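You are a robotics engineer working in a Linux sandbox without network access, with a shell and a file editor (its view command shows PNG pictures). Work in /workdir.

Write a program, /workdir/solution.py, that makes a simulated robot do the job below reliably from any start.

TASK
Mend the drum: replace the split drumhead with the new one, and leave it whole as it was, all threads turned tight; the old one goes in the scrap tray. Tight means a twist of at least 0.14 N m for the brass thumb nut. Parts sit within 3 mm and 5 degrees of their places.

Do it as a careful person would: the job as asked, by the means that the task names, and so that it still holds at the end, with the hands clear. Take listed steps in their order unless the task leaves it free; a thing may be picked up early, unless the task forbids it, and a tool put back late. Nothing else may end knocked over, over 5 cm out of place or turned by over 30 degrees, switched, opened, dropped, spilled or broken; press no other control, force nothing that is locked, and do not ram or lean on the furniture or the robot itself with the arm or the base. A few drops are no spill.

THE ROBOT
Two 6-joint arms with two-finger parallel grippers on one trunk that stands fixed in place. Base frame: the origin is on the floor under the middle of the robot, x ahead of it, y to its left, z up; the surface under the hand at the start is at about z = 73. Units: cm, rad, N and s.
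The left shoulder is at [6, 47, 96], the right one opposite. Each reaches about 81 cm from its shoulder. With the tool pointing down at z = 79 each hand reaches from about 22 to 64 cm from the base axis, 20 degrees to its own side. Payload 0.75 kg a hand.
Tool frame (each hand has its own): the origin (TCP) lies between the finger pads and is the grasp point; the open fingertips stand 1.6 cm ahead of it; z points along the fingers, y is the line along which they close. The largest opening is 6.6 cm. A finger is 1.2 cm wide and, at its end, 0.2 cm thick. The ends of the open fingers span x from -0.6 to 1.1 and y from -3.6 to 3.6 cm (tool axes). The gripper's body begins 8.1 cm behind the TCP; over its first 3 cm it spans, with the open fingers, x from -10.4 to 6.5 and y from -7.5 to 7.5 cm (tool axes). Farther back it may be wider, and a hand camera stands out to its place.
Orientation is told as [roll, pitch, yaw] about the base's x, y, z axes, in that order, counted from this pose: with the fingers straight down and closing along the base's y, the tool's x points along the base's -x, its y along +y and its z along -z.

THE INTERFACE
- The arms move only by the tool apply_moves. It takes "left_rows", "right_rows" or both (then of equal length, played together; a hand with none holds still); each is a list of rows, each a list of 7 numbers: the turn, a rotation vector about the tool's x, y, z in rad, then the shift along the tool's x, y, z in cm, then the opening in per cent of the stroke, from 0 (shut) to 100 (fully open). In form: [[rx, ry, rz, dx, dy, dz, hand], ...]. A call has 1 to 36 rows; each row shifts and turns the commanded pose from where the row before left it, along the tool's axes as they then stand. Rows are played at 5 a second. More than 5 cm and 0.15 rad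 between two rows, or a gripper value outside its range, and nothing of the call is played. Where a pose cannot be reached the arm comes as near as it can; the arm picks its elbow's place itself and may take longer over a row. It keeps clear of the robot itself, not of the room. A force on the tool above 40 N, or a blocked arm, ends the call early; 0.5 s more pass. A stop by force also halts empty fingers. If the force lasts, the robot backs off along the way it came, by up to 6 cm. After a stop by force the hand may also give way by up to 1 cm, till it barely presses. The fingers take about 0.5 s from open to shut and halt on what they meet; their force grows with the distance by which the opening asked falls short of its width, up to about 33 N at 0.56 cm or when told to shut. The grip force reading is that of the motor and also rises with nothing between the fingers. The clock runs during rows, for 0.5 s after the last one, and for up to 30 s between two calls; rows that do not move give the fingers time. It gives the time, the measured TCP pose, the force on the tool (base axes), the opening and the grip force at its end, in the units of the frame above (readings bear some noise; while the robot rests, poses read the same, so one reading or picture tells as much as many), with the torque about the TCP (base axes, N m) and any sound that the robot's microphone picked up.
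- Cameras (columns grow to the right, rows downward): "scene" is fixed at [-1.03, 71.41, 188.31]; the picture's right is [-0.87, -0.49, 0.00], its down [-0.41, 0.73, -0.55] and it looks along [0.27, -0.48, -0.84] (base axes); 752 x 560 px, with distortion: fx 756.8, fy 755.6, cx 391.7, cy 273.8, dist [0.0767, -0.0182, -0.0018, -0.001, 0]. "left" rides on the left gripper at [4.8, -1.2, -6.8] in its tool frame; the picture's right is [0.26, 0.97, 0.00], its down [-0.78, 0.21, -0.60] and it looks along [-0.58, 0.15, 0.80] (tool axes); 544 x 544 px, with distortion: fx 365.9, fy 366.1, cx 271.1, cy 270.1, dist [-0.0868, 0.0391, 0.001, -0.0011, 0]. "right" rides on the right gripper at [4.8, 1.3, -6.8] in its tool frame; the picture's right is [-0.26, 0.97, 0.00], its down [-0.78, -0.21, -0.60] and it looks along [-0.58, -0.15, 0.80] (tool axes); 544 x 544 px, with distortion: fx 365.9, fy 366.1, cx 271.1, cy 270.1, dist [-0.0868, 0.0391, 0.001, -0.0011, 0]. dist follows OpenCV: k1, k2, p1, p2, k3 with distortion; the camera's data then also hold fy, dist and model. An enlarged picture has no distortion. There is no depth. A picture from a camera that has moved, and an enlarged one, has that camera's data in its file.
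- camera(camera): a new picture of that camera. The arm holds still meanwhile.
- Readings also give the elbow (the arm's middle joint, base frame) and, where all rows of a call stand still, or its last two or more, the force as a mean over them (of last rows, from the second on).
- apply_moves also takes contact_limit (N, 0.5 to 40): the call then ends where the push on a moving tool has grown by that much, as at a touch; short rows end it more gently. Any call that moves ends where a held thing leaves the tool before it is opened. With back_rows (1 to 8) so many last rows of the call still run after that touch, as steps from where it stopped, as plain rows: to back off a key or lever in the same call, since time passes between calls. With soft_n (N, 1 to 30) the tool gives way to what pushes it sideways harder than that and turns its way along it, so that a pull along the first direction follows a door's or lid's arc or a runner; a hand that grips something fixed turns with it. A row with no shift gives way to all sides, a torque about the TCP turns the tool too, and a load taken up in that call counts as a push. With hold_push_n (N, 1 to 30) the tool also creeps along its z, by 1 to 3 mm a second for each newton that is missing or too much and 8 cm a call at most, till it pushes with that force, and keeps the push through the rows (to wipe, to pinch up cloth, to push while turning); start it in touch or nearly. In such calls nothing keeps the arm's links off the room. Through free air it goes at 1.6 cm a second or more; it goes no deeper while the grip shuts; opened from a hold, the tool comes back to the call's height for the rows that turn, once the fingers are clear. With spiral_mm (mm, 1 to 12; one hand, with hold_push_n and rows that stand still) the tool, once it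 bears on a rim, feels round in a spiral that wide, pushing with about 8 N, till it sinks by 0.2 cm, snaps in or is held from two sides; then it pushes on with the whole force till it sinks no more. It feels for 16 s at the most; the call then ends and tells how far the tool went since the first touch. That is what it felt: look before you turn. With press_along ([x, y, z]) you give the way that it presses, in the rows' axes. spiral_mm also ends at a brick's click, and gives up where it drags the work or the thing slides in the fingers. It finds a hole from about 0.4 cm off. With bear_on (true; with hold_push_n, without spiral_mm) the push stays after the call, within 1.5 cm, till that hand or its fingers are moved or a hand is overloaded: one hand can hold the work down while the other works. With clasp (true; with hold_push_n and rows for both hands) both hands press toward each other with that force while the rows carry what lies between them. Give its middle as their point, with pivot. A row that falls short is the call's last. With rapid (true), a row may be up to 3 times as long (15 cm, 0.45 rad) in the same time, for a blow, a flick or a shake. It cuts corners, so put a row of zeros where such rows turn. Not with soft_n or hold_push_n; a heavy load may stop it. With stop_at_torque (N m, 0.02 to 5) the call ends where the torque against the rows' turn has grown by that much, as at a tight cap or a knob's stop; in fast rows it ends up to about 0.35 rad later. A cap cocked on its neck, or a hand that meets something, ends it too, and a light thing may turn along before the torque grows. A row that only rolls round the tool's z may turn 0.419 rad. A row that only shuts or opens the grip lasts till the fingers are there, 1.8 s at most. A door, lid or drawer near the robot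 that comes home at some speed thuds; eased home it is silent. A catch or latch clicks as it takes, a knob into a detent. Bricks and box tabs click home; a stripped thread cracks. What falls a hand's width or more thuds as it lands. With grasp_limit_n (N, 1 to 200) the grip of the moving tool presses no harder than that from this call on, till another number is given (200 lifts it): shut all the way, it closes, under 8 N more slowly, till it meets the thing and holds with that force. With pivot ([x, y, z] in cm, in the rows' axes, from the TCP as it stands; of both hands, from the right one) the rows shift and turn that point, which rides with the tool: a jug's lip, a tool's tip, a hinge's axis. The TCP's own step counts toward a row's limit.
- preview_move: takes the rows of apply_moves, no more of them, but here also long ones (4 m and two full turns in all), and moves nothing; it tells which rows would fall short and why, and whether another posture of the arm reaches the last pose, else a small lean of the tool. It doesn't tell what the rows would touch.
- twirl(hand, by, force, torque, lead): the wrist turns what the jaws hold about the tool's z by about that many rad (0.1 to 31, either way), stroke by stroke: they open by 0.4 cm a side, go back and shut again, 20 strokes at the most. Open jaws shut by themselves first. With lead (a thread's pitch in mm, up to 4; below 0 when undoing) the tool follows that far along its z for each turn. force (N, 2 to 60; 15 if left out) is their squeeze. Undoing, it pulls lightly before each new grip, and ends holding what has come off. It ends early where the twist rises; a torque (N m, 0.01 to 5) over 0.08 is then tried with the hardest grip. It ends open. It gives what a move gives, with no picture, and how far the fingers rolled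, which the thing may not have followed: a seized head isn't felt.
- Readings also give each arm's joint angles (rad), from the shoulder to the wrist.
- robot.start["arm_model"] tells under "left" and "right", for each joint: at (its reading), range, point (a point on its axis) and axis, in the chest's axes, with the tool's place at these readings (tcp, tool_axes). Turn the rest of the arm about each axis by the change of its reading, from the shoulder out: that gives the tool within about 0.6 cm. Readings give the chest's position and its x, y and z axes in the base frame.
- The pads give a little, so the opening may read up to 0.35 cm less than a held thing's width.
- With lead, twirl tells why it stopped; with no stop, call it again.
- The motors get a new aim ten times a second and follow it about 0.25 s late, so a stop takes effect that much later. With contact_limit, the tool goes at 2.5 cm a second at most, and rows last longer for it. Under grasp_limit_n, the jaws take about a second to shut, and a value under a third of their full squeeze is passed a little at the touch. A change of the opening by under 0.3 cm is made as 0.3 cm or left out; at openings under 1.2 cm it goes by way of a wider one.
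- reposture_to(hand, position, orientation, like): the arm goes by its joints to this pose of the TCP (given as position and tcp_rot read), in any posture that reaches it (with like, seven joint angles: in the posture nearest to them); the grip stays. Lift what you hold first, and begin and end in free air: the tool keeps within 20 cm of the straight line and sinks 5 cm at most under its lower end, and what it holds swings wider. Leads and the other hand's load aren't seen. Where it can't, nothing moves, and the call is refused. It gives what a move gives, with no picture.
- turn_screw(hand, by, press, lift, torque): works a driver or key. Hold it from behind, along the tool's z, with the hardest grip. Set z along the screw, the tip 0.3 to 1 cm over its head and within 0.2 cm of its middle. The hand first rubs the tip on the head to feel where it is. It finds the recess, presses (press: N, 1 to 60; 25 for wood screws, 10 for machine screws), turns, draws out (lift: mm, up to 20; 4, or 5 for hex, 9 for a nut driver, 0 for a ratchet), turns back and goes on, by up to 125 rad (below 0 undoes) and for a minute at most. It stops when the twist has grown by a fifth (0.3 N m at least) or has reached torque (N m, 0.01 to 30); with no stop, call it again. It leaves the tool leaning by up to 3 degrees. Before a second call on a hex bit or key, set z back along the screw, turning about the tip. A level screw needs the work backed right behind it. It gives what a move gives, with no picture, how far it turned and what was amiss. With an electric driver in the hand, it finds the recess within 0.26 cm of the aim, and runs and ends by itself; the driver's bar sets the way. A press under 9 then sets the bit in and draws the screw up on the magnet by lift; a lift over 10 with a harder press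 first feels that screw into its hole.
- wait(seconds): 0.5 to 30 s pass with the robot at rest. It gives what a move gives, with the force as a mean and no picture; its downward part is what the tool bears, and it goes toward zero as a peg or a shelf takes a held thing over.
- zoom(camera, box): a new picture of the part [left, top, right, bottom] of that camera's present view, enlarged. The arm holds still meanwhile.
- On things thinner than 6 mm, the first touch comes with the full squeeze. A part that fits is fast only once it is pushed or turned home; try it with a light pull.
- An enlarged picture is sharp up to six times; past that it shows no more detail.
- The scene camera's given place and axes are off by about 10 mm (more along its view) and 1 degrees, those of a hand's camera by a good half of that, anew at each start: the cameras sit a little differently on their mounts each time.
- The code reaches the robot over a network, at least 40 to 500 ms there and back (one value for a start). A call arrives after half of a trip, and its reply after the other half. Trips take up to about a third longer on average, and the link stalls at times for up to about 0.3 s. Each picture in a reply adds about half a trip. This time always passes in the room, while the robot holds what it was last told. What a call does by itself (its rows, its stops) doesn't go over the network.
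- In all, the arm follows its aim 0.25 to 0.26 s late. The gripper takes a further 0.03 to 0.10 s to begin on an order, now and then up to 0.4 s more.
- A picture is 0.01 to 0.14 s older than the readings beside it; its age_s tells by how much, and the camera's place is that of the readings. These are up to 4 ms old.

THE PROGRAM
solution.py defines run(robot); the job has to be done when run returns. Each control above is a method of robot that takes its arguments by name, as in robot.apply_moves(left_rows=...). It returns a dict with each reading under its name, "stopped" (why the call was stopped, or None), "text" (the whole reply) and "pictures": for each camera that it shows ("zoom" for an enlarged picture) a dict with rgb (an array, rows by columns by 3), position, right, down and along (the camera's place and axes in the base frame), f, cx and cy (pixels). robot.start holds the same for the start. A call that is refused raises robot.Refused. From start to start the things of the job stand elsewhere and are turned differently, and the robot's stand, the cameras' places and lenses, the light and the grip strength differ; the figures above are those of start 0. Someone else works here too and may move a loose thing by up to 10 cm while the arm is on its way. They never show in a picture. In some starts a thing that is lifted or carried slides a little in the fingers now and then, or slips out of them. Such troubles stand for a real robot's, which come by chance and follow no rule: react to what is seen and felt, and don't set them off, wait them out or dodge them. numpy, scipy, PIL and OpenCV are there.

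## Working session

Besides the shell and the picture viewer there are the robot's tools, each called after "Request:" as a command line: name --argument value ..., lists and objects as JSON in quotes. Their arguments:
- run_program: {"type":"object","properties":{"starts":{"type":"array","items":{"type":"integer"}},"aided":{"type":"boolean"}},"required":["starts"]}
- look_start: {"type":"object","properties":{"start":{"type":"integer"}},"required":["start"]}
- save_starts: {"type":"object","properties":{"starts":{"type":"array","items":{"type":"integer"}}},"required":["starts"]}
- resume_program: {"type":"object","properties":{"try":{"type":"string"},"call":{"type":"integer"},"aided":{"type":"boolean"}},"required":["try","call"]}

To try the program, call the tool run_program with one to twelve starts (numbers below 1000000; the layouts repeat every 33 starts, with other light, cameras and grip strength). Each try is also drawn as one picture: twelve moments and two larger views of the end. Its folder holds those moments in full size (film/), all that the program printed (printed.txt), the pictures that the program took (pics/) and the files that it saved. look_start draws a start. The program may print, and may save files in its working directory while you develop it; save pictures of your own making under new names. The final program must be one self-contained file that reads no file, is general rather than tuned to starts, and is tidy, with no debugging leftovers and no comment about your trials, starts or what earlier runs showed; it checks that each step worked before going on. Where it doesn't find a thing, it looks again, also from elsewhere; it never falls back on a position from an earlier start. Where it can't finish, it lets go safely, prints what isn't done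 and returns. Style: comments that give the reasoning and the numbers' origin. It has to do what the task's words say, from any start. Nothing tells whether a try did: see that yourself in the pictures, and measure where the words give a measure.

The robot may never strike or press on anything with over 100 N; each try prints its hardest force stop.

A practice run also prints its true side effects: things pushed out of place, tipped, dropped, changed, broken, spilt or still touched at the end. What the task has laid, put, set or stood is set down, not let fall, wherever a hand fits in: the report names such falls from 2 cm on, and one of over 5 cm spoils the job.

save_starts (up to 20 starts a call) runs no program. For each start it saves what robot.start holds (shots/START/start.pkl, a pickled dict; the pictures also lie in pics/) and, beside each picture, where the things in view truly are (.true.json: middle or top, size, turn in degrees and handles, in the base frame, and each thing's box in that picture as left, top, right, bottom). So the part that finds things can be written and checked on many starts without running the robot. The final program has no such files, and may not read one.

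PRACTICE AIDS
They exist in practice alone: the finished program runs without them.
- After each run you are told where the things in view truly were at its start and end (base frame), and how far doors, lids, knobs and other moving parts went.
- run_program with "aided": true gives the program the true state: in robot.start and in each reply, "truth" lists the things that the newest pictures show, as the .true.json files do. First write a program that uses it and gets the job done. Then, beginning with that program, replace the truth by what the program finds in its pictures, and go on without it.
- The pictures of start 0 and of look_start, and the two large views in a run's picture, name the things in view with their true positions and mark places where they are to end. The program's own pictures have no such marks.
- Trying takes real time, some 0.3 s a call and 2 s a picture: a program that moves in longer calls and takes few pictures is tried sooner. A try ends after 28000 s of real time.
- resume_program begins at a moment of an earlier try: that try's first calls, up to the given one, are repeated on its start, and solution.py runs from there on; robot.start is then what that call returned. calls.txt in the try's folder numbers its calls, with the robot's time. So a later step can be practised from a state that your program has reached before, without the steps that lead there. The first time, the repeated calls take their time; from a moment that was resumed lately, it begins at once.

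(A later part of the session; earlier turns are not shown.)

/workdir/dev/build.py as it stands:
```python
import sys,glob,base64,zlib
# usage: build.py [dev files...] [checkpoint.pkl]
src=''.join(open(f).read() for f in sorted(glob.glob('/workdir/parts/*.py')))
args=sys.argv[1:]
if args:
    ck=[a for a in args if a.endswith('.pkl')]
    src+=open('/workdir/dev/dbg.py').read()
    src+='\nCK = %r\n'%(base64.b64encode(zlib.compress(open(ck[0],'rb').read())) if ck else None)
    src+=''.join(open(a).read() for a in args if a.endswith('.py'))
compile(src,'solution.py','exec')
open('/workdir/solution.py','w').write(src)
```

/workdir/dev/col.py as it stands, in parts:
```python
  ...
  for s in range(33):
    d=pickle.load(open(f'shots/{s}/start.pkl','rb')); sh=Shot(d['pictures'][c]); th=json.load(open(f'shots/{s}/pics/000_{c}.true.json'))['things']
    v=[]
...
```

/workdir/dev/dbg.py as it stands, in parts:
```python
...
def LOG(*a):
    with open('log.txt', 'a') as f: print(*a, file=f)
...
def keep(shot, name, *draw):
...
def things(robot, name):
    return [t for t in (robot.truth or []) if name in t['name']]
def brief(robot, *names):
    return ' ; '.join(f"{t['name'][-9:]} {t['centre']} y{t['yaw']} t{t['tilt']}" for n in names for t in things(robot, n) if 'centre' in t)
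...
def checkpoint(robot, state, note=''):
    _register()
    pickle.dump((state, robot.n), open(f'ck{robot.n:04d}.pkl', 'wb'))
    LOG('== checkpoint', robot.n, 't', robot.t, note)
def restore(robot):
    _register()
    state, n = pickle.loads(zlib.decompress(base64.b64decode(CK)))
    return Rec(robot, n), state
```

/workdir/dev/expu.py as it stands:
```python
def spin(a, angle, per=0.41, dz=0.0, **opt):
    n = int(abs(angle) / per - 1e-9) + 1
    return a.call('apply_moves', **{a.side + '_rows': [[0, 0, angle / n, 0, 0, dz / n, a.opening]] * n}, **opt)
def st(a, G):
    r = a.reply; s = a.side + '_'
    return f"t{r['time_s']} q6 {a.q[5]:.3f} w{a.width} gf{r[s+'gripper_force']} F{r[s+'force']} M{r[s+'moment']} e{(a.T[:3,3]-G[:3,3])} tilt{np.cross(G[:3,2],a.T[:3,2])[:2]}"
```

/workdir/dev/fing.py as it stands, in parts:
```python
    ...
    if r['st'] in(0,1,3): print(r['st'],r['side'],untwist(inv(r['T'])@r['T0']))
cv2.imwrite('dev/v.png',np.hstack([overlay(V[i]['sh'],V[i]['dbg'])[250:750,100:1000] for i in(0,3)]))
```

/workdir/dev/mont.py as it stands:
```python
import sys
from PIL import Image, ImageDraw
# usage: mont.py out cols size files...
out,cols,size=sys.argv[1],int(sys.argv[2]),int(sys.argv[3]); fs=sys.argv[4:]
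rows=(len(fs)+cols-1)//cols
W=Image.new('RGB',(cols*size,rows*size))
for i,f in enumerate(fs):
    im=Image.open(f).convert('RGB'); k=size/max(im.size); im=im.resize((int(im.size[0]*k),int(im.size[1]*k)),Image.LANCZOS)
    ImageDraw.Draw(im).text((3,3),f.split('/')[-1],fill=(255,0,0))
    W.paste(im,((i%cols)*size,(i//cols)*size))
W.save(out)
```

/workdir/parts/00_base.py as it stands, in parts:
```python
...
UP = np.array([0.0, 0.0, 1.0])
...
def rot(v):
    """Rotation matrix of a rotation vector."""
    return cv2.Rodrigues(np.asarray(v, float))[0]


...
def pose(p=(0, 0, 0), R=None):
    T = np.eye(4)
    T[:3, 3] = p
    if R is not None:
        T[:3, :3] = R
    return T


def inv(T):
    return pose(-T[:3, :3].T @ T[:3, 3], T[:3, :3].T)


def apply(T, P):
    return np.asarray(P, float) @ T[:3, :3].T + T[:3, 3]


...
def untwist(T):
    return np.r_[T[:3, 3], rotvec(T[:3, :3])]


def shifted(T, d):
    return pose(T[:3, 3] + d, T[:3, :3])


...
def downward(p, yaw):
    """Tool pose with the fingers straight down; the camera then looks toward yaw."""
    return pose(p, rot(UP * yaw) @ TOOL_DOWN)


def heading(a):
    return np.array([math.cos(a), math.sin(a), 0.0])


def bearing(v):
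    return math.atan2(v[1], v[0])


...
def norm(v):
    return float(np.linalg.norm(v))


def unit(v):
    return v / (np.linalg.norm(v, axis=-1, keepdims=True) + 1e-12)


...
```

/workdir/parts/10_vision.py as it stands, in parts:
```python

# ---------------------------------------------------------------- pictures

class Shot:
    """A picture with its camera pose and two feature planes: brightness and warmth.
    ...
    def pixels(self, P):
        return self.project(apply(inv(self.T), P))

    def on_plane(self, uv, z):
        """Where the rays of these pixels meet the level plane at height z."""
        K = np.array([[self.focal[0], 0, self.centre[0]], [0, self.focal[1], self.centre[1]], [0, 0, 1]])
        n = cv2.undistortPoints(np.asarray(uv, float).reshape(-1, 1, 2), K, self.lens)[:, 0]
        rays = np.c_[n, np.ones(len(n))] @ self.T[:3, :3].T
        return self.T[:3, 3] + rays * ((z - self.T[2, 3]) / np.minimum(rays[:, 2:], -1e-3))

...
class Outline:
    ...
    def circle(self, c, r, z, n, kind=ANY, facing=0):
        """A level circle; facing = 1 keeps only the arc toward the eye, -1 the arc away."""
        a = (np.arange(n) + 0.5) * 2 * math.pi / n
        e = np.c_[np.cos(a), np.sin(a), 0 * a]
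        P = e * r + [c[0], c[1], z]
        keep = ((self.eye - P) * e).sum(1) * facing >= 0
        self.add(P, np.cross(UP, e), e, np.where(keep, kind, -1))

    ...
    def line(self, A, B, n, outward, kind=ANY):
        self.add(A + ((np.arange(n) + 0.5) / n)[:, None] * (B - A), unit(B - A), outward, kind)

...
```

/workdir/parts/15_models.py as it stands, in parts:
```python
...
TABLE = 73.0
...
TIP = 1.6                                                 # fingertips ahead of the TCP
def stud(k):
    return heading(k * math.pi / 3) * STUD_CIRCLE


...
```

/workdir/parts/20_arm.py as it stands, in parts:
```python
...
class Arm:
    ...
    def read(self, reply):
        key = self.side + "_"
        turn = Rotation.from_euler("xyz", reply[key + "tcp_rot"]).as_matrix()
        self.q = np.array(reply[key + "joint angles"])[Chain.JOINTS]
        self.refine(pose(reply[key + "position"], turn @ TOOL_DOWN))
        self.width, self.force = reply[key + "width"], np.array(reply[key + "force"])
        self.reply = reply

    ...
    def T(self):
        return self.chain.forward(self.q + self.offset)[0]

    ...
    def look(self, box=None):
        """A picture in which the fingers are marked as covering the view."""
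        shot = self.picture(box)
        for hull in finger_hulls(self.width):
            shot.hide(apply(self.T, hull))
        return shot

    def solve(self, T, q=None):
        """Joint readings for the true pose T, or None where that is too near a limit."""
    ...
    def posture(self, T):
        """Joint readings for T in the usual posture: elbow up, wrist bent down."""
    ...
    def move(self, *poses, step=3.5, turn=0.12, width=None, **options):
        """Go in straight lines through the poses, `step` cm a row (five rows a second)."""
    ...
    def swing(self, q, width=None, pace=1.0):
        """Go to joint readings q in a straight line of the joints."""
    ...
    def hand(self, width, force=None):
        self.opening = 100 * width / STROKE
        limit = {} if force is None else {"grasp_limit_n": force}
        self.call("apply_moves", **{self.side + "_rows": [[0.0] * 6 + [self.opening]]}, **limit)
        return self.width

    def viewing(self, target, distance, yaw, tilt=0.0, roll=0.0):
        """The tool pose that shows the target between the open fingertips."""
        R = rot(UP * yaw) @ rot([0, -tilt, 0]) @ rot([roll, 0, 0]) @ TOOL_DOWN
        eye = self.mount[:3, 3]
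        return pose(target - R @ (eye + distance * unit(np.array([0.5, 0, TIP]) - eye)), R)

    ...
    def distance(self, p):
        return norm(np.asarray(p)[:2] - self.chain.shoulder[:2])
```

```bash
cd /workdir; cat runs/014_start3/log.txt | cut -c1-220
```

```text
t287.6 q6 -2.901 w3.16 gf0.0 F[-0.5, -0.4, -7.1] M[0.22, -0.16, -0.03] e[-0.306 -0.051  0.059] tilt[ 0.006 -0.006]
near 0.2804878048780488 [-0.204  0.272 -0.015 -0.    -0.     0.005]
False
turned t298.8 q6 2.898 w1.68 gf14.5 F[2.8, 2.0, 3.4] M[-0.12, 0.3, 0.01] e[-0.206  0.064 -0.359] tilt[0.006 0.024]  [43.6, -8.3, 76.2] y-90.0 t0 [([38.5, -17.3, 79.7], 85.0, 0)]
turned t310.3 q6 2.897 w1.98 gf13.7 F[-4.2, -2.1, -0.4] M[0.05, 0.02, -0.05] e[-0.475  0.064 -0.578] tilt[-0.002  0.033]  [43.6, -7.9, 76.2] y-90.0 t0 [([38.5, -17.0, 79.6], 166.0, 0)]
== checkpoint 194 t 315.9 
t319.0 q6 -0.706 w2.04 gf32.3 F[-0.1, -0.9, 2.6] M[0.11, -0.27, 0.1] e[-0.186 -0.337 -0.627] tilt[-0.005  0.031]  [43.9, -7.4, 76.2] y-87.0 t0 [([39.1, -16.7, 79.6], 71.0, 0)]
t320.2 q6 -0.650 w2.04 gf32.9 F[2.5, 1.6, 2.7] M[0.04, 0.04, -0.02] e[-0.196 -0.337 -0.637] tilt[-0.005  0.031]  [43.9, -7.4, 76.2] y-87.0 t0 [([39.1, -16.7, 79.6], 68.0, 0)]
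t321.5 q6 -0.602 w2.04 gf33.4 F[-0.5, -1.6, 1.1] M[0.21, -0.03, 0.01] e[-0.216 -0.327 -0.637] tilt[-0.005  0.031]  [43.9, -7.4, 76.2] y-87.0 t0 [([39.1, -16.7, 79.6], 65.0, 0)]
t322.9 q6 -0.552 w2.04 gf32.8 F[-2.6, -3.3, 2.5] M[0.23, -0.05, -0.01] e[-0.226 -0.327 -0.637] tilt[-0.007  0.032]  [43.9, -7.4, 76.2] y-87.0 t0 [([39.1, -16.7, 79.6], 62.0, 0)]
t324.1 q6 -0.502 w2.04 gf32.8 F[-0.1, -0.3, 1.9] M[0.17, 0.02, -0.01] e[-0.236 -0.317 -0.637] tilt[-0.007  0.032]  [43.9, -7.4, 76.2] y-87.0 t0 [([39.1, -16.7, 79.6], 59.0, 0)]
t325.4 q6 -0.451 w2.04 gf33.5 F[-3.8, -4.9, 1.9] M[0.26, -0.11, -0.01] e[-0.256 -0.317 -0.627] tilt[-0.007  0.033]  [43.9, -7.4, 76.2] y-87.0 t0 [([39.1, -16.7, 79.6], 56.0, 0)]
t326.7 q6 -0.401 w2.04 gf33.1 F[-2.9, -3.4, 2.3] M[0.24, -0.04, -0.01] e[-0.266 -0.307 -0.627] tilt[-0.006  0.033]  [43.9, -7.4, 76.2] y-87.0 t0 [([39.1, -16.7, 79.6], 53.0, 0)]
t327.9 q6 -0.349 w2.04 gf32.7 F[-3.0, -4.4, 2.9] M[0.25, -0.05, -0.02] e[-0.276 -0.307 -0.627] tilt[-0.007  0.032]  [43.9, -7.4, 76.2] y-87.0 t0 [([39.1, -16.7, 79.6], 50.0, 0)]
t329.2 q6 -0.304 w2.04 gf32.7 F[-3.7, -4.2, 3.3] M[0.15, 0.04, 0.04] e[-0.276 -0.297 -0.627] tilt[-0.007  0.033]  [43.9, -7.4, 76.2] y-87.0 t0 [([39.1, -16.7, 79.6], 48.0, 0)]
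t330.5 q6 -0.254 w2.04 gf33.2 F[-3.4, -3.0, 4.0] M[0.16, 0.02, 0.0] e[-0.286 -0.287 -0.637] tilt[-0.007  0.034]  [43.9, -7.4, 76.2] y-87.0 t0 [([39.1, -16.7, 79.6], 45.0, 0)]
t331.7 q6 -0.199 w2.04 gf32.7 F[-3.8, -2.7, 2.9] M[0.24, -0.1, 0.04] e[-0.296 -0.277 -0.637] tilt[-0.007  0.032]  [43.9, -7.4, 76.2] y-87.0 t0 [([39.1, -16.7, 79.6], 41.0, 0)]
t333.0 q6 -0.153 w2.04 gf33.2 F[-5.6, -6.0, 2.2] M[0.24, -0.11, 0.05] e[-0.296 -0.277 -0.637] tilt[-0.006  0.034]  [43.9, -7.4, 76.2] y-87.0 t0 [([39.1, -16.7, 79.6], 39.0, 0)]
t334.3 q6 -0.106 w2.04 gf33.0 F[-7.2, -5.3, 0.5] M[0.25, -0.15, 0.01] e[-0.305 -0.267 -0.637] tilt[-0.007  0.032]  [43.9, -7.4, 76.2] y-87.0 t0 [([39.2, -16.7, 79.6], 36.0, 0)]
t335.6 q6 -0.053 w2.04 gf33.3 F[-3.1, -3.8, 1.9] M[0.2, 0.02, 0.04] e[-0.306 -0.237 -0.647] tilt[-0.005  0.034]  [43.9, -7.4, 76.2] y-87.0 t0 [([39.2, -16.7, 79.6], 33.0, 0)]
t336.8 q6 0.001 w2.04 gf33.0 F[-3.2, -4.4, 3.2] M[0.11, 0.08, 0.05] e[-0.315 -0.227 -0.647] tilt[-0.006  0.034]  [43.9, -7.4, 76.2] y-87.0 t0 [([39.2, -16.7, 79.6], 29.0, 0)]
t338.1 q6 0.047 w2.04 gf33.1 F[-3.4, -3.6, 3.1] M[0.12, 0.0, 0.02] e[-0.325 -0.217 -0.647] tilt[-0.007  0.034]  [43.9, -7.4, 76.2] y-87.0 t0 [([39.2, -16.7, 79.6], 27.0, 0)]
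t339.4 q6 0.102 w2.04 gf33.4 F[-3.4, -3.7, 2.1] M[0.22, -0.09, 0.03] e[-0.335 -0.207 -0.657] tilt[-0.006  0.034]  [43.9, -7.4, 76.2] y-87.0 t0 [([39.2, -16.7, 79.6], 24.0, 0)]
t340.7 q6 0.145 w2.04 gf33.2 F[-0.9, -0.7, 2.3] M[0.07, 0.17, 0.04] e[-0.335 -0.197 -0.657] tilt[-0.006  0.034]  [43.9, -7.4, 76.2] y-87.0 t0 [([39.2, -16.7, 79.6], 21.0, 0)]
t342.0 q6 0.195 w2.02 gf32.4 F[-1.0, -1.9, 3.7] M[0.01, 0.17, 0.07] e[-0.345 -0.187 -0.657] tilt[-0.006  0.035]  [43.9, -7.4, 76.2] y-87.0 t0 [([39.2, -16.7, 79.6], 18.0, 0)]
t343.2 q6 0.246 w2.02 gf32.8 F[-1.2, -1.6, 2.2] M[0.08, 0.06, 0.01] e[-0.355 -0.187 -0.657] tilt[-0.006  0.033]  [43.9, -7.4, 76.2] y-87.0 t0 [([39.2, -16.7, 79.6], 15.0, 0)]
t344.5 q6 0.300 w2.04 gf32.7 F[-1.2, -0.6, 0.7] M[0.03, 0.19, 0.06] e[-0.365 -0.167 -0.657] tilt[-0.007  0.035]  [43.9, -7.4, 76.2] y-87.0 t0 [([39.2, -16.7, 79.6], 12.0, 0)]
t345.8 q6 0.351 w2.04 gf33.1 F[-0.1, -0.4, 1.3] M[0.02, 0.16, 0.04] e[-0.365 -0.157 -0.657] tilt[-0.005  0.033]  [43.9, -7.4, 76.2] y-87.0 t0 [([39.2, -16.7, 79.6], 9.0, 0)]
t347.1 q6 0.392 w2.04 gf32.9 F[-3.8, -4.2, 0.4] M[0.23, -0.05, 0.07] e[-0.375 -0.147 -0.657] tilt[-0.006  0.035]  [43.9, -7.4, 76.2] y-87.0 t0 [([39.2, -16.7, 79.6], 6.0, 0)]
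t348.4 q6 0.446 w2.04 gf33.2 F[-4.3, -4.3, 0.5] M[0.15, -0.01, 0.05] e[-0.375 -0.137 -0.657] tilt[-0.006  0.034]  [43.9, -7.4, 76.2] y-87.0 t0 [([39.2, -16.7, 79.6], 3.0, 0)]
t349.6 q6 0.494 w2.04 gf33.1 F[1.5, 1.0, 1.7] M[-0.06, 0.2, 0.08] e[-0.375 -0.147 -0.667] tilt[-0.007  0.035]  [43.9, -7.4, 76.2] y-87.0 t0 [([39.2, -16.7, 79.6], 1.0, 0)]
t350.9 q6 0.546 w2.04 gf32.7 F[-0.2, -0.6, 0.3] M[-0.01, 0.18, 0.08] e[-0.385 -0.127 -0.667] tilt[-0.006  0.034]  [43.9, -7.4, 76.2] y-87.0 t0 [([39.2, -16.7, 79.6], -3.0, 0)]
t352.2 q6 0.597 w2.04 gf33.0 F[-4.0, -4.4, -0.2] M[0.12, 0.03, 0.09] e[-0.385 -0.117 -0.667] tilt[-0.006  0.034]  [43.9, -7.4, 76.2] y-87.0 t0 [([39.2, -16.7, 79.6], -5.0, 0)]
t353.5 q6 0.648 w2.04 gf32.9 F[-3.6, -3.6, 0.1] M[0.14, 0.02, 0.09] e[-0.385 -0.107 -0.667] tilt[-0.006  0.034]  [43.9, -7.4, 76.2] y-87.0 t0 [([39.2, -16.7, 79.5], -8.0, 0)]
t354.8 q6 0.696 w2.04 gf33.1 F[-1.4, -0.5, 1.0] M[0.06, 0.09, 0.08] e[-0.385 -0.097 -0.667] tilt[-0.006  0.033]  [43.9, -7.4, 76.2] y-87.0 t0 [([39.2, -16.7, 79.5], -11.0, 0)]
t356.1 q6 0.747 w2.04 gf33.1 F[1.8, 1.9, 0.2] M[0.03, 0.14, 0.12] e[-0.384 -0.047 -0.657] tilt[-0.006  0.032]  [43.9, -7.4, 76.2] y-87.0 t0 [([39.2, -16.7, 79.5], -14.0, 0)]
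t357.3 q6 0.795 w2.04 gf32.8 F[2.0, 1.7, 0.7] M[0.01, 0.14, 0.11] e[-0.384 -0.037 -0.657] tilt[-0.006  0.032]  [43.9, -7.4, 76.2] y-87.0 t0 [([39.2, -16.7, 79.5], -17.0, 0)]
t358.6 q6 0.846 w2.04 gf33.3 F[1.3, 0.9, 1.2] M[-0.01, 0.19, 0.1] e[-0.384 -0.027 -0.657] tilt[-0.006  0.033]  [43.9, -7.4, 76.2] y-87.0 t0 [([39.2, -16.7, 79.5], -20.0, 0)]
t359.9 q6 0.896 w2.04 gf33.1 F[4.0, 3.6, 3.1] M[-0.03, 0.21, 0.09] e[-0.375 -0.007 -0.658] tilt[-0.004  0.033]  [43.9, -7.4, 76.2] y-87.0 t0 [([39.2, -16.7, 79.5], -23.0, 0)]
t361.2 q6 0.949 w2.04 gf33.0 F[5.6, 5.8, 0.3] M[-0.01, 0.17, 0.05] e[-0.374  0.004 -0.657] tilt[-0.004  0.031]  [43.9, -7.4, 76.2] y-87.0 t0 [([39.2, -16.7, 79.5], -26.0, 0)]
t362.4 q6 0.999 w2.04 gf33.2 F[4.6, 4.2, 0.7] M[0.04, 0.17, 0.07] e[-0.374 -0.007 -0.647] tilt[-0.005  0.031]  [43.9, -7.4, 76.2] y-87.0 t0 [([39.2, -16.7, 79.5], -29.0, 0)]
```

```bash
cd /workdir; cat > dev/exp6.py <<'EOF'
def run(robot):
    robot, (L, R, drum) = restore(robot); L.robot = R.robot = robot
    k = min(range(6), key=lambda k: R.distance(apply(drum, stud(k))))
    G = pose(apply(drum, stud(k) + UP * (7.0 + TIP)), R.T[:3,:3])
    def tr(box=[220, 130, 340, 250]):
        L.look(box); return f"{brief(robot, 'shell')[9:]} {[(t['centre'], t['yaw'], t['tilt']) for t in things(robot, 'nut') if norm(np.array(t['centre'][:2]) - G[:2, 3]) < 4]}"
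    R.hand(0, 200); spin(R, 3.0); LOG(st(R, G), tr())
    R.hand(3.2); spin(R, -2.9 - R.q[5]); R.hand(0)
    checkpoint(robot, (L, R, drum))
    for i in range(36):
        spin(R, .12); LOG(st(R, G), tr())
        if R.width < 1.9: break
    keep(R.look(), 'own')
EOF
python3 dev/build.py dev/expu.py dev/exp6.py runs/014_start3/ck0194.pkl
```

```text
(no output)
```

Request:
resume_program --try "014_start3" --call 194 --aided true

```text
start 3: the program ran to its end; ended at 358 s after 57 calls; force stops 0; side effects: drum nut is still touched; picture: runs/015_start3/film.png
truly, at the start (base frame, cm): blue drum shell middle [44.1, -7.5, 76.2], turned -86.0 degrees; drum hoop middle [44.1, -7.5, 79.0], turned -86.0 degrees; new drumhead middle [37.9, -32.6, 77.5], turned -115.0 degrees; brass thumb nut middle [49.9, -16.1, 79.5], turned -86.0 degrees; brass thumb nut middle [54.4, -6.8, 79.5], turned -86.0 degrees; brass thumb nut middle [48.6, 1.8, 79.5], turned -86.0 degrees; brass thumb nut middle [38.2, 1.1, 79.5], turned -86.0 degrees; brass thumb nut middle [33.7, -8.2, 79.5], turned -86.0 degrees; brass thumb nut middle [39.5, -16.9, 79.5], turned -86.0 degrees; split drumhead middle [44.1, -7.5, 78.0], turned -86.0 degrees; drum scrap top [38.0, 30.3, 73.4], turned -92.0 degrees; scrap tray middle [38.0, 30.3, 74.4], turned -92.0 degrees
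truly, at the end (base frame, cm): blue drum shell middle [45.0, -7.3, 76.2], turned -94.0 degrees; drum hoop middle [45.0, -7.3, 79.0], turned -94.0 degrees; new drumhead middle [37.9, -32.6, 77.5], turned -115.0 degrees; brass thumb nut middle [49.6, -16.6, 79.5], turned -94.0 degrees; brass thumb nut middle [55.4, -8.0, 79.5], turned -94.0 degrees; brass thumb nut middle [50.8, 1.3, 79.5], turned -94.0 degrees; brass thumb nut middle [40.4, 2.0, 79.5], turned -94.0 degrees; brass thumb nut middle [34.6, -6.6, 79.5], turned -94.0 degrees; brass thumb nut middle [39.2, -15.9, 79.5], turned -87.0 degrees; split drumhead middle [45.0, -7.3, 78.0], turned -94.0 degrees; drum scrap top [38.0, 30.3, 73.4], turned -92.0 degrees; round wooden rest middle [37.9, -32.6, 75.5], turned -115.0 degrees; drum leaflet middle [74.8, -10.2, 86.3], turned -83.0 degrees; scrap tray middle [38.0, 30.3, 74.4], turned -92.0 degrees
```

```bash
cd /workdir; cat runs/015_start3/log.txt | sed 's/ tilt\[[^]]*\]//' | cut -c1-200
```

```text
t319.4 q6 0.093 w2.04 gf33.3 F[-0.2, 0.0, 0.1] M[0.06, -0.18, 0.1] e[-0.345 -0.186 -0.848]  [43.9, -7.4, 76.2] y-87.0 t0 [([39.1, -16.6, 79.6], 25.0, 0)]
== checkpoint 200 t 324.4 
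t325.4 q6 -2.791 w2.08 gf32.8 F[-3.5, -3.7, 0.3] M[0.17, -0.19, 0.09] e[-0.276 -0.126 -0.838]  [43.9, -7.4, 76.2] y-87.0 t0 [([39.2, -16.7, 79.6], 19.0, 0)]
t326.7 q6 -2.674 w2.08 gf32.7 F[-3.6, -3.0, 0.3] M[0.2, -0.25, 0.09] e[-0.286 -0.105 -0.838]  [43.9, -7.4, 76.2] y-87.0 t0 [([39.1, -16.7, 79.6], 12.0, 0)]
t328.2 q6 -2.550 w2.08 gf33.5 F[-2.8, -2.8, 0.3] M[0.05, 0.09, 0.03] e[-0.355 -0.096 -0.858]  [43.9, -7.4, 76.2] y-87.0 t0 [([39.1, -16.7, 79.6], 5.0, 0)]
t329.4 q6 -2.430 w2.08 gf33.2 F[-0.7, -0.7, 0.4] M[0.03, 0.16, 0.08] e[-0.355 -0.076 -0.858]  [43.9, -7.4, 76.2] y-87.0 t0 [([39.1, -16.7, 79.6], -2.0, 0)]
t330.7 q6 -2.310 w2.08 gf32.5 F[2.5, 0.8, 3.6] M[-0.05, 0.28, 0.0] e[-0.325 -0.056 -0.868]  [43.9, -7.4, 76.2] y-87.0 t0 [([39.1, -16.7, 79.5], -9.0, 0)]
t331.9 q6 -2.195 w2.08 gf32.9 F[-3.1, -4.1, 0.4] M[0.13, -0.08, 0.15] e[-0.326 -0.045 -0.869]  [43.9, -7.4, 76.2] y-87.0 t0 [([39.1, -16.7, 79.5], -15.0, 0)]
t333.3 q6 -2.068 w2.08 gf33.0 F[-2.7, -1.3, -0.9] M[0.03, 0.13, 0.03] e[-0.405 -0.025 -0.878]  [43.8, -7.5, 76.2] y-88.0 t0 [([39.0, -16.7, 79.6], -22.0, 0)]
t334.6 q6 -1.954 w2.08 gf33.0 F[-2.0, -1.2, 1.9] M[0.04, 0.14, 0.04] e[-0.375 -0.015 -0.889]  [43.8, -7.5, 76.2] y-87.0 t0 [([39.1, -16.7, 79.5], -29.0, 0)]
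t335.9 q6 -1.837 w2.08 gf32.7 F[-3.5, -2.7, 0.4] M[0.11, -0.06, 0.07] e[-0.375  0.005 -0.889]  [43.8, -7.5, 76.2] y-87.0 t0 [([39.1, -16.7, 79.5], -36.0, 0)]
t337.4 q6 -1.707 w2.08 gf32.7 F[-2.4, -1.7, 0.1] M[0.09, 0.04, 0.0] e[-0.385 -0.005 -0.879]  [43.8, -7.5, 76.2] y-87.0 t0 [([39.0, -16.7, 79.5], -43.0, 0)]
t338.6 q6 -1.580 w2.08 gf32.7 F[-0.2, -0.6, 2.5] M[0.04, 0.18, -0.02] e[-0.364  0.005 -0.898]  [43.8, -7.5, 76.2] y-87.0 t0 [([39.0, -16.7, 79.5], -50.0, 0)]
t339.9 q6 -1.475 w2.08 gf33.2 F[-2.3, -1.7, 0.4] M[-0.03, -0.09, 0.13] e[-0.355  0.015 -0.888]  [43.8, -7.5, 76.2] y-88.0 t0 [([39.0, -16.7, 79.5], -56.0, 0)]
t341.2 q6 -1.361 w2.08 gf32.8 F[-2.3, -0.9, 0.0] M[0.14, -0.26, 0.19] e[-0.364  0.055 -0.848]  [43.8, -7.5, 76.2] y-88.0 t0 [([39.0, -16.7, 79.5], -63.0, 0)]
t342.5 q6 -1.242 w2.08 gf33.4 F[-1.2, 1.3, -0.2] M[0.19, -0.06, 0.13] e[-0.374  0.065 -0.858]  [43.8, -7.5, 76.2] y-88.0 t0 [([39.0, -16.7, 79.5], -69.0, 0)]
t343.8 q6 -1.129 w2.08 gf32.8 F[0.4, 1.1, 1.0] M[-0.16, 0.03, 0.27] e[-0.374  0.085 -0.858]  [43.8, -7.5, 76.2] y-88.0 t0 [([39.0, -16.7, 79.5], -76.0, 0)]
t345.1 q6 -1.014 w2.08 gf33.0 F[3.5, 3.6, 1.4] M[-0.02, -0.05, 0.27] e[-0.374  0.085 -0.858]  [43.8, -7.5, 76.2] y-88.0 t0 [([38.9, -16.7, 79.5], -81.0, 0)]
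t346.3 q6 -0.876 w2.06 gf32.6 F[-0.6, 0.6, 0.3] M[0.26, -0.22, 0.06] e[-0.354  0.035 -0.868]  [43.8, -7.5, 76.2] y-88.0 t0 [([38.9, -16.7, 79.5], -81.0, 0)]
t347.6 q6 -0.769 w2.04 gf32.9 F[-3.3, -3.2, -0.1] M[0.16, -0.31, 0.28] e[-0.414  0.024 -0.868]  [43.8, -7.4, 76.2] y-88.0 t0 [([38.9, -16.6, 79.5], -82.0, 0)]
t349.0 q6 -0.664 w2.04 gf32.9 F[-3.6, -2.5, -0.6] M[0.13, -0.27, 0.37] e[-0.573  0.195 -0.878]  [44.1, -7.4, 76.2] y-91.0 t0 [([38.7, -16.4, 79.5], -84.0, 0)]
t350.3 q6 -0.541 w2.04 gf32.8 F[0.4, 1.8, 3.1] M[-0.09, 0.06, 0.38] e[-0.621  0.275 -0.878]  [44.3, -7.5, 76.2] y-93.0 t0 [([38.7, -16.2, 79.5], -86.0, 0)]
t351.7 q6 -0.407 w2.06 gf32.8 F[-1.0, -1.5, 1.2] M[0.13, -0.25, 0.23] e[-0.682  0.265 -0.878]  [44.5, -7.5, 76.2] y-94.0 t0 [([38.7, -16.1, 79.5], -87.0, 0)]
t353.0 q6 -0.285 w2.0 gf33.0 F[0.3, 1.6, 4.1] M[0.05, -0.05, 0.25] e[-0.682  0.245 -0.878]  [44.6, -7.4, 76.2] y-94.0 t0 [([38.8, -16.0, 79.5], -87.0, 0)]
t354.3 q6 -0.176 w2.0 gf33.6 F[-5.3, -3.8, 1.9] M[0.16, -0.21, 0.29] e[-0.702  0.245 -0.878]  [44.7, -7.4, 76.2] y-94.0 t0 [([38.9, -16.0, 79.5], -88.0, 0)]
t355.7 q6 -0.042 w1.94 gf33.3 F[-5.1, -2.6, 3.5] M[0.11, -0.14, 0.28] e[-0.692  0.224 -0.868]  [44.9, -7.4, 76.2] y-94.0 t0 [([39.0, -16.0, 79.5], -88.0, 0)]
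t356.9 q6 0.082 w1.84 gf33.5 F[-5.1, -3.2, 2.6] M[0.01, -0.11, 0.11] e[-0.702  0.224 -0.868]  [45.0, -7.3, 76.2] y-94.0 t0 [([39.2, -15.9, 79.5], -87.0, 0)]
```

```bash
cd /workdir; cat > dev/top.py <<'EOF'
import glob,sys
for f in sorted(glob.glob('parts/[01]*.py')): exec(open(f).read())
import pickle,json
tiles=[];k=2.4
xs=np.arange(90,12,-1/k); ys=np.arange(75,-85,-1/k)
P=np.stack([*np.meshgrid(xs,ys,indexing='ij'),np.full((len(xs),len(ys)),73.)],-1)
for s in range(32):
    d=pickle.load(open(f'shots/{s}/start.pkl','rb')); sh=Shot(d['pictures']['scene'])
    uv=sh.pixels(P).astype(np.float32); im=cv2.remap(sh.rgb[:,:,::-1],uv,None,cv2.INTER_LINEAR)
    px=lambda x,y:(int((75-y)*k),int((90-x)*k))
    for y in(47,-47): cv2.circle(im,px(6,y),int(58*k),(0,0,255),1)
    cv2.line(im,px(30,75),px(30,-90),(255,0,0),1)
    for f in glob.glob(f'shots/{s}/pics/*scene.true.json'):
        t=json.load(open(f)); t=t['things'] if isinstance(t,dict) else t
        for o in t:
            if 'centre' not in o: continue
            c=o['centre']
            if 'shell' in o['name']: cv2.circle(im,px(*c[:2]),int(11.5*k),(0,255,0),1)
            if 'new' in o['name']: cv2.circle(im,px(*c[:2]),int(8.4*k),(255,255,0),1)
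            if 'tray' in o['name']: cv2.polylines(im,[np.array([px(*(np.array(c)+15.5*heading(math.radians(o['yaw']+45+90*i)))[:2]) for i in range(4)])],True,(255,0,255),1)
    cv2.putText(im,str(s),(3,14),0,.5,(0,255,255),1); tiles.append(im)
cv2.imwrite('dev/v.png',np.vstack([np.hstack(tiles[i:i+4]) for i in range(0,32,4)]))
EOF
python3 dev/top.py && echo ok
```

```text
ok
```

View /workdir/dev/v.png

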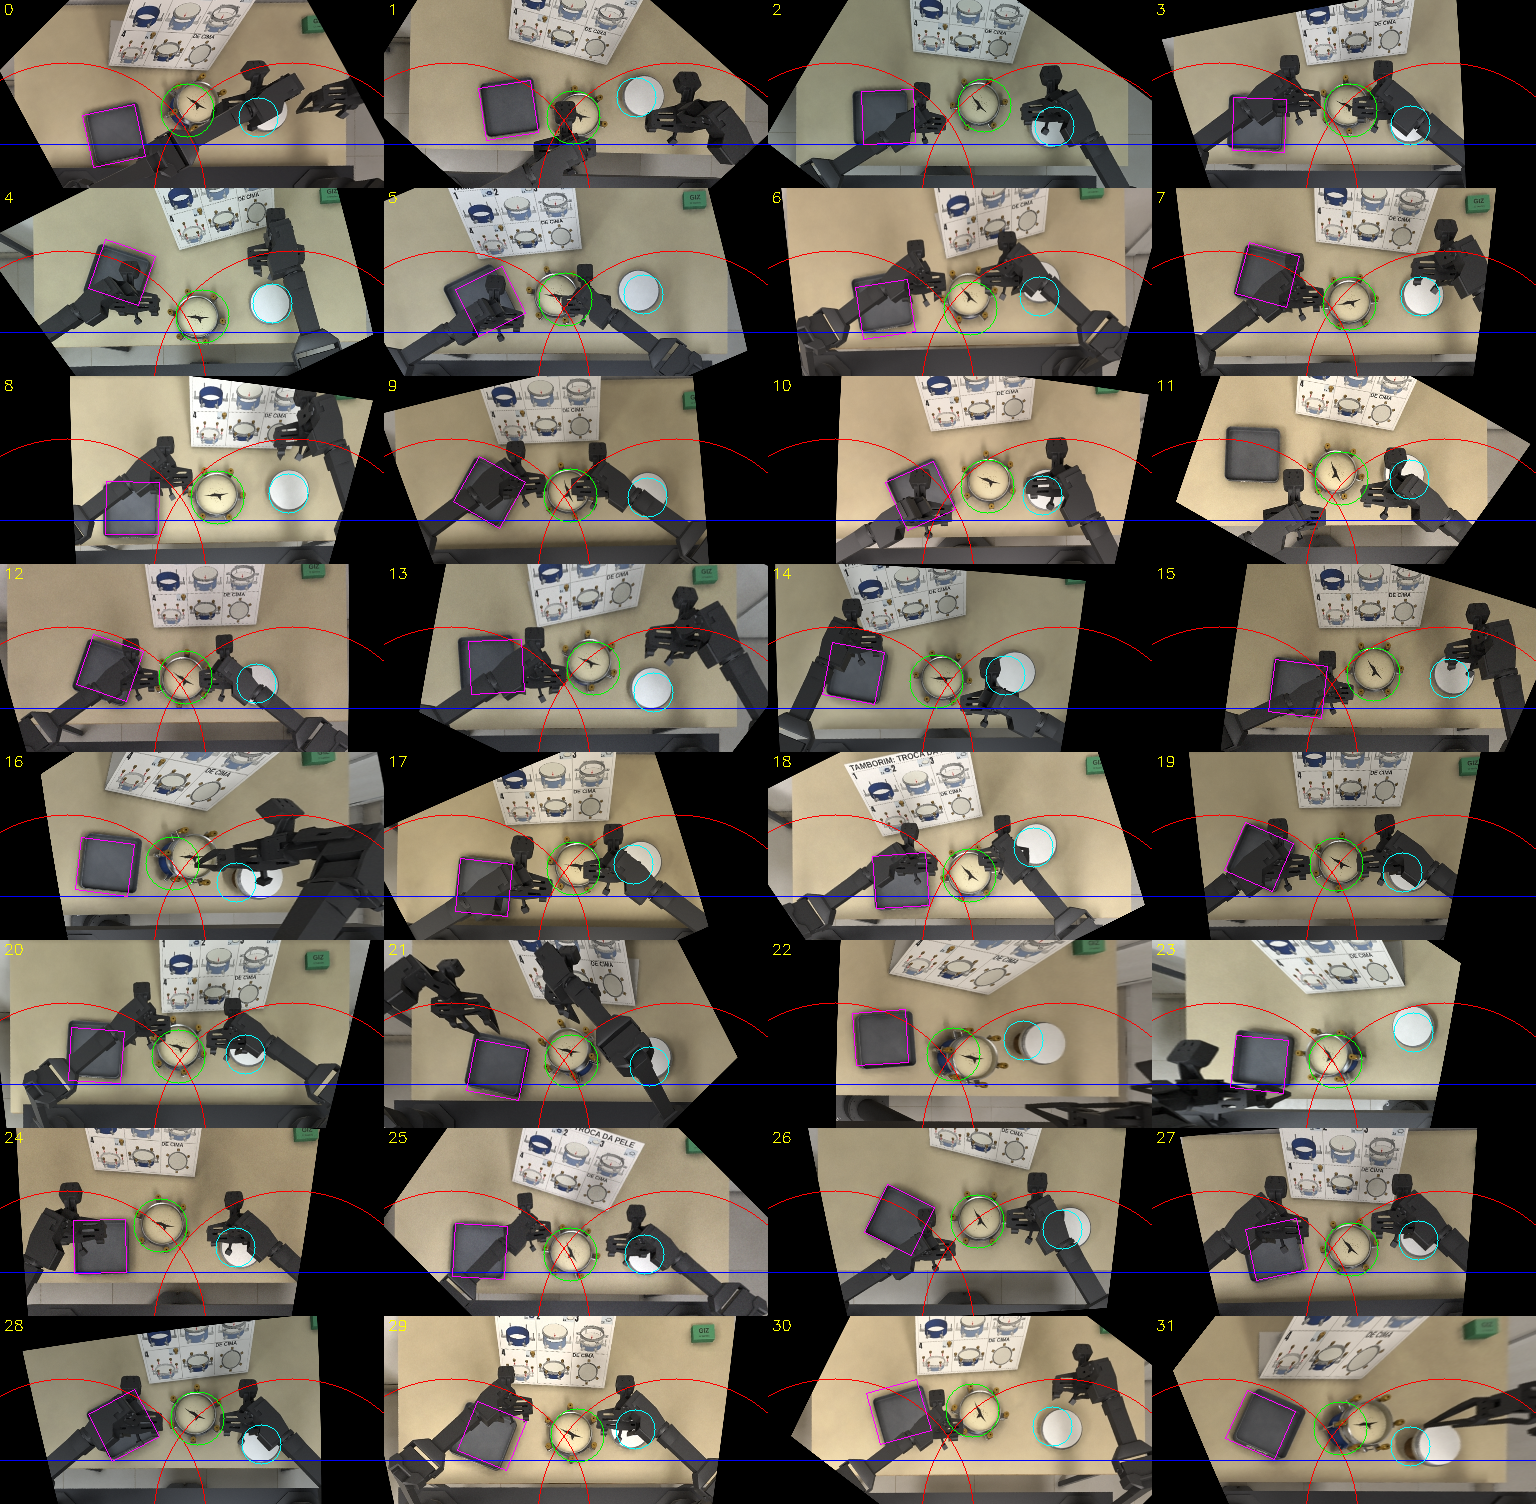

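```bash
cd /workdir; python3 dev/mont.py dev/m0.png 2 752 shots/{16,22,31,21}/pics/000_scene.png 2>&1 || ls shots/16/pics
```

```text
(no output)
```

View /workdir/dev/m0.png

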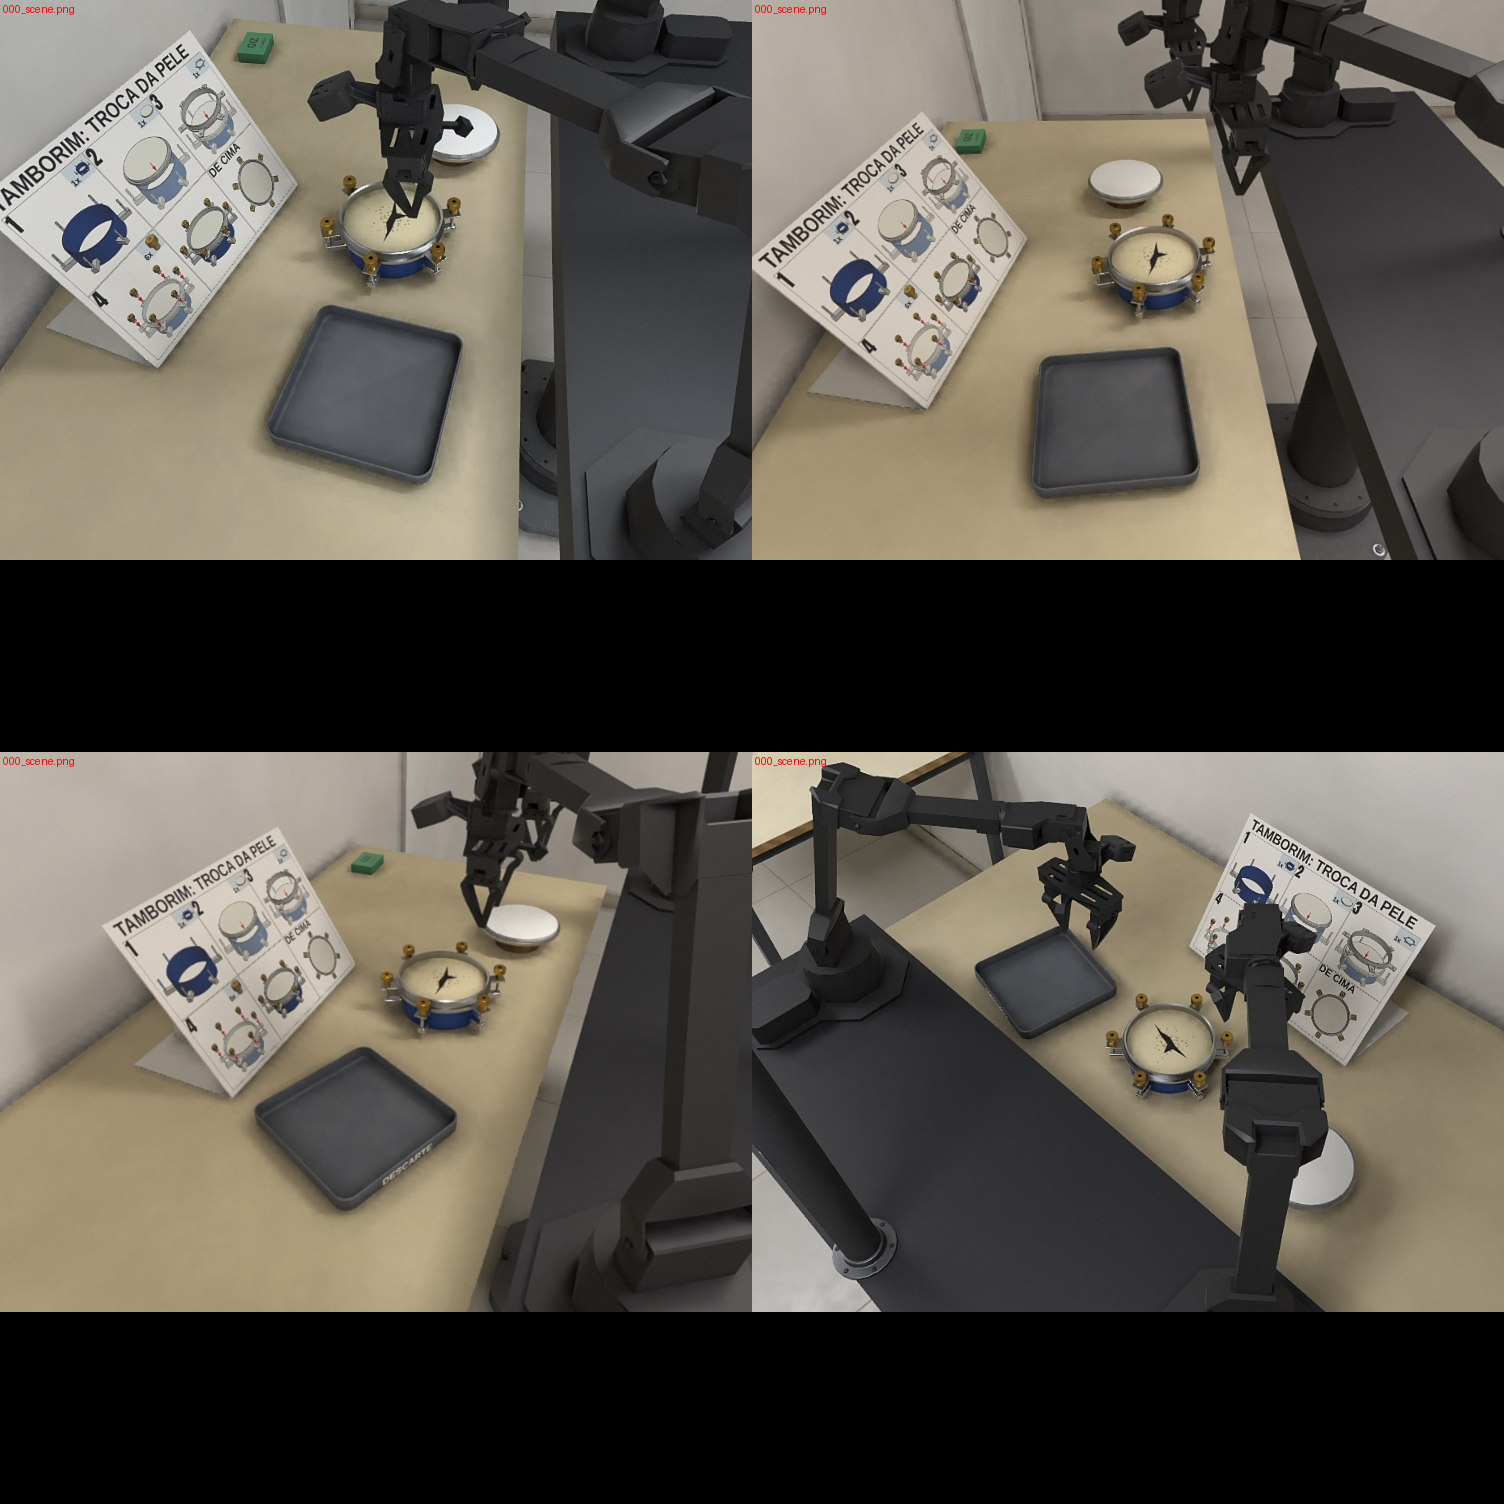

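```bash
cd /workdir; cat > dev/lib.py <<'EOF'
import glob,sys,pickle,json
for f in sorted(glob.glob('/workdir/parts/*.py')): exec(open(f).read())
np.set_printoptions(precision=3, suppress=True, linewidth=190)
def start(s): return pickle.load(open(f'/workdir/shots/{s}/start.pkl','rb'))
def truth(s):
    out={}
    for f in glob.glob(f'/workdir/shots/{s}/pics/*.true.json'):
        t=json.load(open(f)); t=t['things'] if isinstance(t,dict) else t
        for o in t:
            if 'centre' in o and 'nut' not in o['name']: out[o['name']]=o
    return out
def load(f):
    d,Ts=pickle.load(open(f,'rb'))
    s=Shot(dict(rgb=d['rgb'],f=1,cx=0,cy=0,right=[1,0,0],down=[0,1,0],along=[0,0,1],position=[0,0,0])); s.__dict__.update(d)
    return s,Ts
EOF
python3 - <<'EOF'
exec(open('dev/lib.py').read())
# platform front edge in two views: choose z so both agree
a=Shot(start(21)['pictures']['scene']); b=Shot(start(16)['pictures']['scene']); c=Shot(start(22)['pictures']['scene'])
for z in (80,82,83.3,85):
    print(z,a.on_plane([[865-752,916-752],[1240-752,1238-752]],z)[:,:2].ravel(), b.on_plane([[556,15],[568,555]],z)[:,:2].ravel(), c.on_plane([[1222-752,100],[1440-752,555]],z)[:,:2].ravel())
EOF
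cat > dev/exp7.py <<'EOF'
def sideways(p, yaw, dip, roll):
    z = heading(yaw) * math.cos(dip) - UP * math.sin(dip); x = roll * heading(yaw + np.pi / 2)
    return pose(p, np.c_[x, np.cross(z, x), z])
def anypost(a, T):
    toward = bearing(T[:3, 3] - 20 * T[:3, 2] - a.chain.shoulder) * a.chain.axes[0, 2]; out = []
    for q3 in (0, 1.5, -1.5):
        for q5 in (0, 2, -2):
            q = a.solve(T, np.array([toward, .4, 1.5, q3, 1.2, q5]))
            if q is not None: out.append(q)
    return min(out, key=lambda q: abs(q[3]) + .3 * abs(q[5])) if out else None
def aim(a, eye, target, roll=0):
    z = unit(np.array(target, float) - eye); x = unit(np.cross(-UP, z)); C = pose(eye, np.c_[x, np.cross(z, x), z] @ rot([0, 0, roll]))
    return C @ inv(a.mount)
def run(robot):
    robot, (L, R, drum) = restore(robot); L.robot = R.robot = robot
    R.swing(R.posture(downward([34, -22, 100], 0)))
    L.swing(anypost(L, L.viewing(np.array([34, -22, 110.]), 30, -1.3, 1.0)))
    for q5 in (0, 1.57, -1.57):
        q = R.q.copy(); q[5] = q5; R.swing(q, width=6.6 if q5 >= 0 else 1.4); keep(L.look(), 'grip', (open_fingers, R.T))
    L.swing(L.posture(downward([24, 42, 105], 0)))
    t = things(robot, 'new')[0] if things(robot, 'new') else {'centre': [37.9, -32.6]}
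    H = np.array([37.9 + .1, -32.6 - .28, TABLE])
    R.swing(R.posture(R.viewing(H + UP * 5, 26, .4)), width=6.6); keep(R.look(), 'head')
    for dip, roll, back in ((.6, 1, 12), (.35, 1, 12), (.6, -1, 12), (.45, -1, 4)):
        T = sideways(H + UP * 4.5 - heading(np.pi / 2) * 9, np.pi / 2, dip, roll) @ pose([0, 0, -back])
        q = anypost(R, T); LOG(dip, roll, q)
        if q is None: continue
        if abs(q[5] - R.q[5]) > 1 or abs(q[3] - R.q[3]) > 1:
            R.move(shifted(R.T, UP * 10)); R.swing(anypost(R, shifted(T, UP * 12)))
        R.swing(q); keep(R.look(), 'head'); LOG(untwist(inv(T) @ R.T))
    L.swing(anypost(L, L.viewing(H + UP * 5, 42, -1.2, .9))); keep(L.look([150, 60, 400, 310]), 'lhead')
    checkpoint(robot, (L, R, drum))
EOF
python3 dev/build.py dev/expu.py dev/exp7.py runs/010_start3/ck0028.pkl
```

```text
80 [ 20.394  62.392  19.932 -38.23 ] [ 18.834 -71.006  18.117  49.534] [ 21.193 -67.005  12.496  48.943]
82 [ 19.599  60.18   19.145 -38.619] [ 19.257 -66.811  18.562  50.184] [ 21.948 -62.512  13.53   49.714]
83.3 [ 19.081  58.741  18.633 -38.872] [ 19.532 -64.084  18.85   50.607] [ 22.439 -59.592  14.202  50.216]
85 [ 18.405  56.86   17.964 -39.203] [ 19.892 -60.518  19.228  51.16 ] [ 23.08  -55.774  15.081  50.872]
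```

Request:
resume_program --try "010_start3" --call 28 --aided true

```text
start 3: the program ran to its end; ended at 102 s after 25 calls; force stops 0; side effects: none; picture: runs/016_start3/film.png
truly, at the start (base frame, cm): blue drum shell middle [44.1, -7.5, 76.2], turned -86.0 degrees; drum hoop middle [44.1, -7.5, 79.0], turned -86.0 degrees; new drumhead middle [37.9, -32.6, 77.5], turned -115.0 degrees; brass thumb nut middle [49.9, -16.1, 79.5], turned -86.0 degrees; brass thumb nut middle [54.4, -6.8, 79.5], turned -86.0 degrees; brass thumb nut middle [48.6, 1.8, 79.5], turned -86.0 degrees; brass thumb nut middle [38.2, 1.1, 79.5], turned -86.0 degrees; brass thumb nut middle [33.7, -8.2, 79.5], turned -86.0 degrees; brass thumb nut middle [39.5, -16.9, 79.5], turned -86.0 degrees; split drumhead middle [44.1, -7.5, 78.0], turned -86.0 degrees; drum scrap top [38.0, 30.3, 73.4], turned -92.0 degrees; scrap tray middle [38.0, 30.3, 74.4], turned -92.0 degrees
truly, at the end (base frame, cm): blue drum shell middle [44.1, -7.5, 76.2], turned -86.0 degrees; drum hoop middle [44.1, -7.5, 79.0], turned -86.0 degrees; new drumhead middle [37.9, -32.6, 77.5], turned -115.0 degrees; brass thumb nut middle [49.9, -16.1, 79.5], turned -86.0 degrees; brass thumb nut middle [54.4, -6.8, 79.5], turned -86.0 degrees; brass thumb nut middle [48.6, 1.8, 79.5], turned -86.0 degrees; brass thumb nut middle [38.2, 1.1, 79.5], turned -86.0 degrees; brass thumb nut middle [33.7, -8.2, 79.5], turned -86.0 degrees; brass thumb nut middle [39.5, -16.9, 79.5], turned -86.0 degrees; split drumhead middle [44.1, -7.5, 78.0], turned -86.0 degrees; drum scrap top [38.0, 30.3, 73.4], turned -92.0 degrees; round wooden rest middle [37.9, -32.6, 75.5], turned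 -115.0 degrees; scrap tray middle [38.0, 30.3, 74.4], turned -92.0 degrees
```

```bash
cd /workdir; cat runs/016_start3/log.txt | cut -c1-300; python3 dev/mont.py dev/m0.png 3 520 runs/016_start3/k0*.png
```

```text
0.6 1 [-0.584  0.515  1.963  0.783  1.403 -1.065]
[-0.083 -0.119  0.065 -0.006 -0.004 -0.005]
0.35 1 [-0.659  0.748  1.839  0.847  1.579 -1.184]
[-0.097  0.123 -0.122  0.003 -0.001 -0.004]
0.6 -1 [-0.584  0.515  1.963  0.784  1.402  2.076]
[-0.005 -0.23   0.269  0.    -0.005 -0.001]
0.45 -1 [-0.473  0.692  2.028  0.979  1.336  1.912]
[-0.105  0.165  0.134 -0.002  0.002 -0.001]
== checkpoint 53 t 102.0 
```

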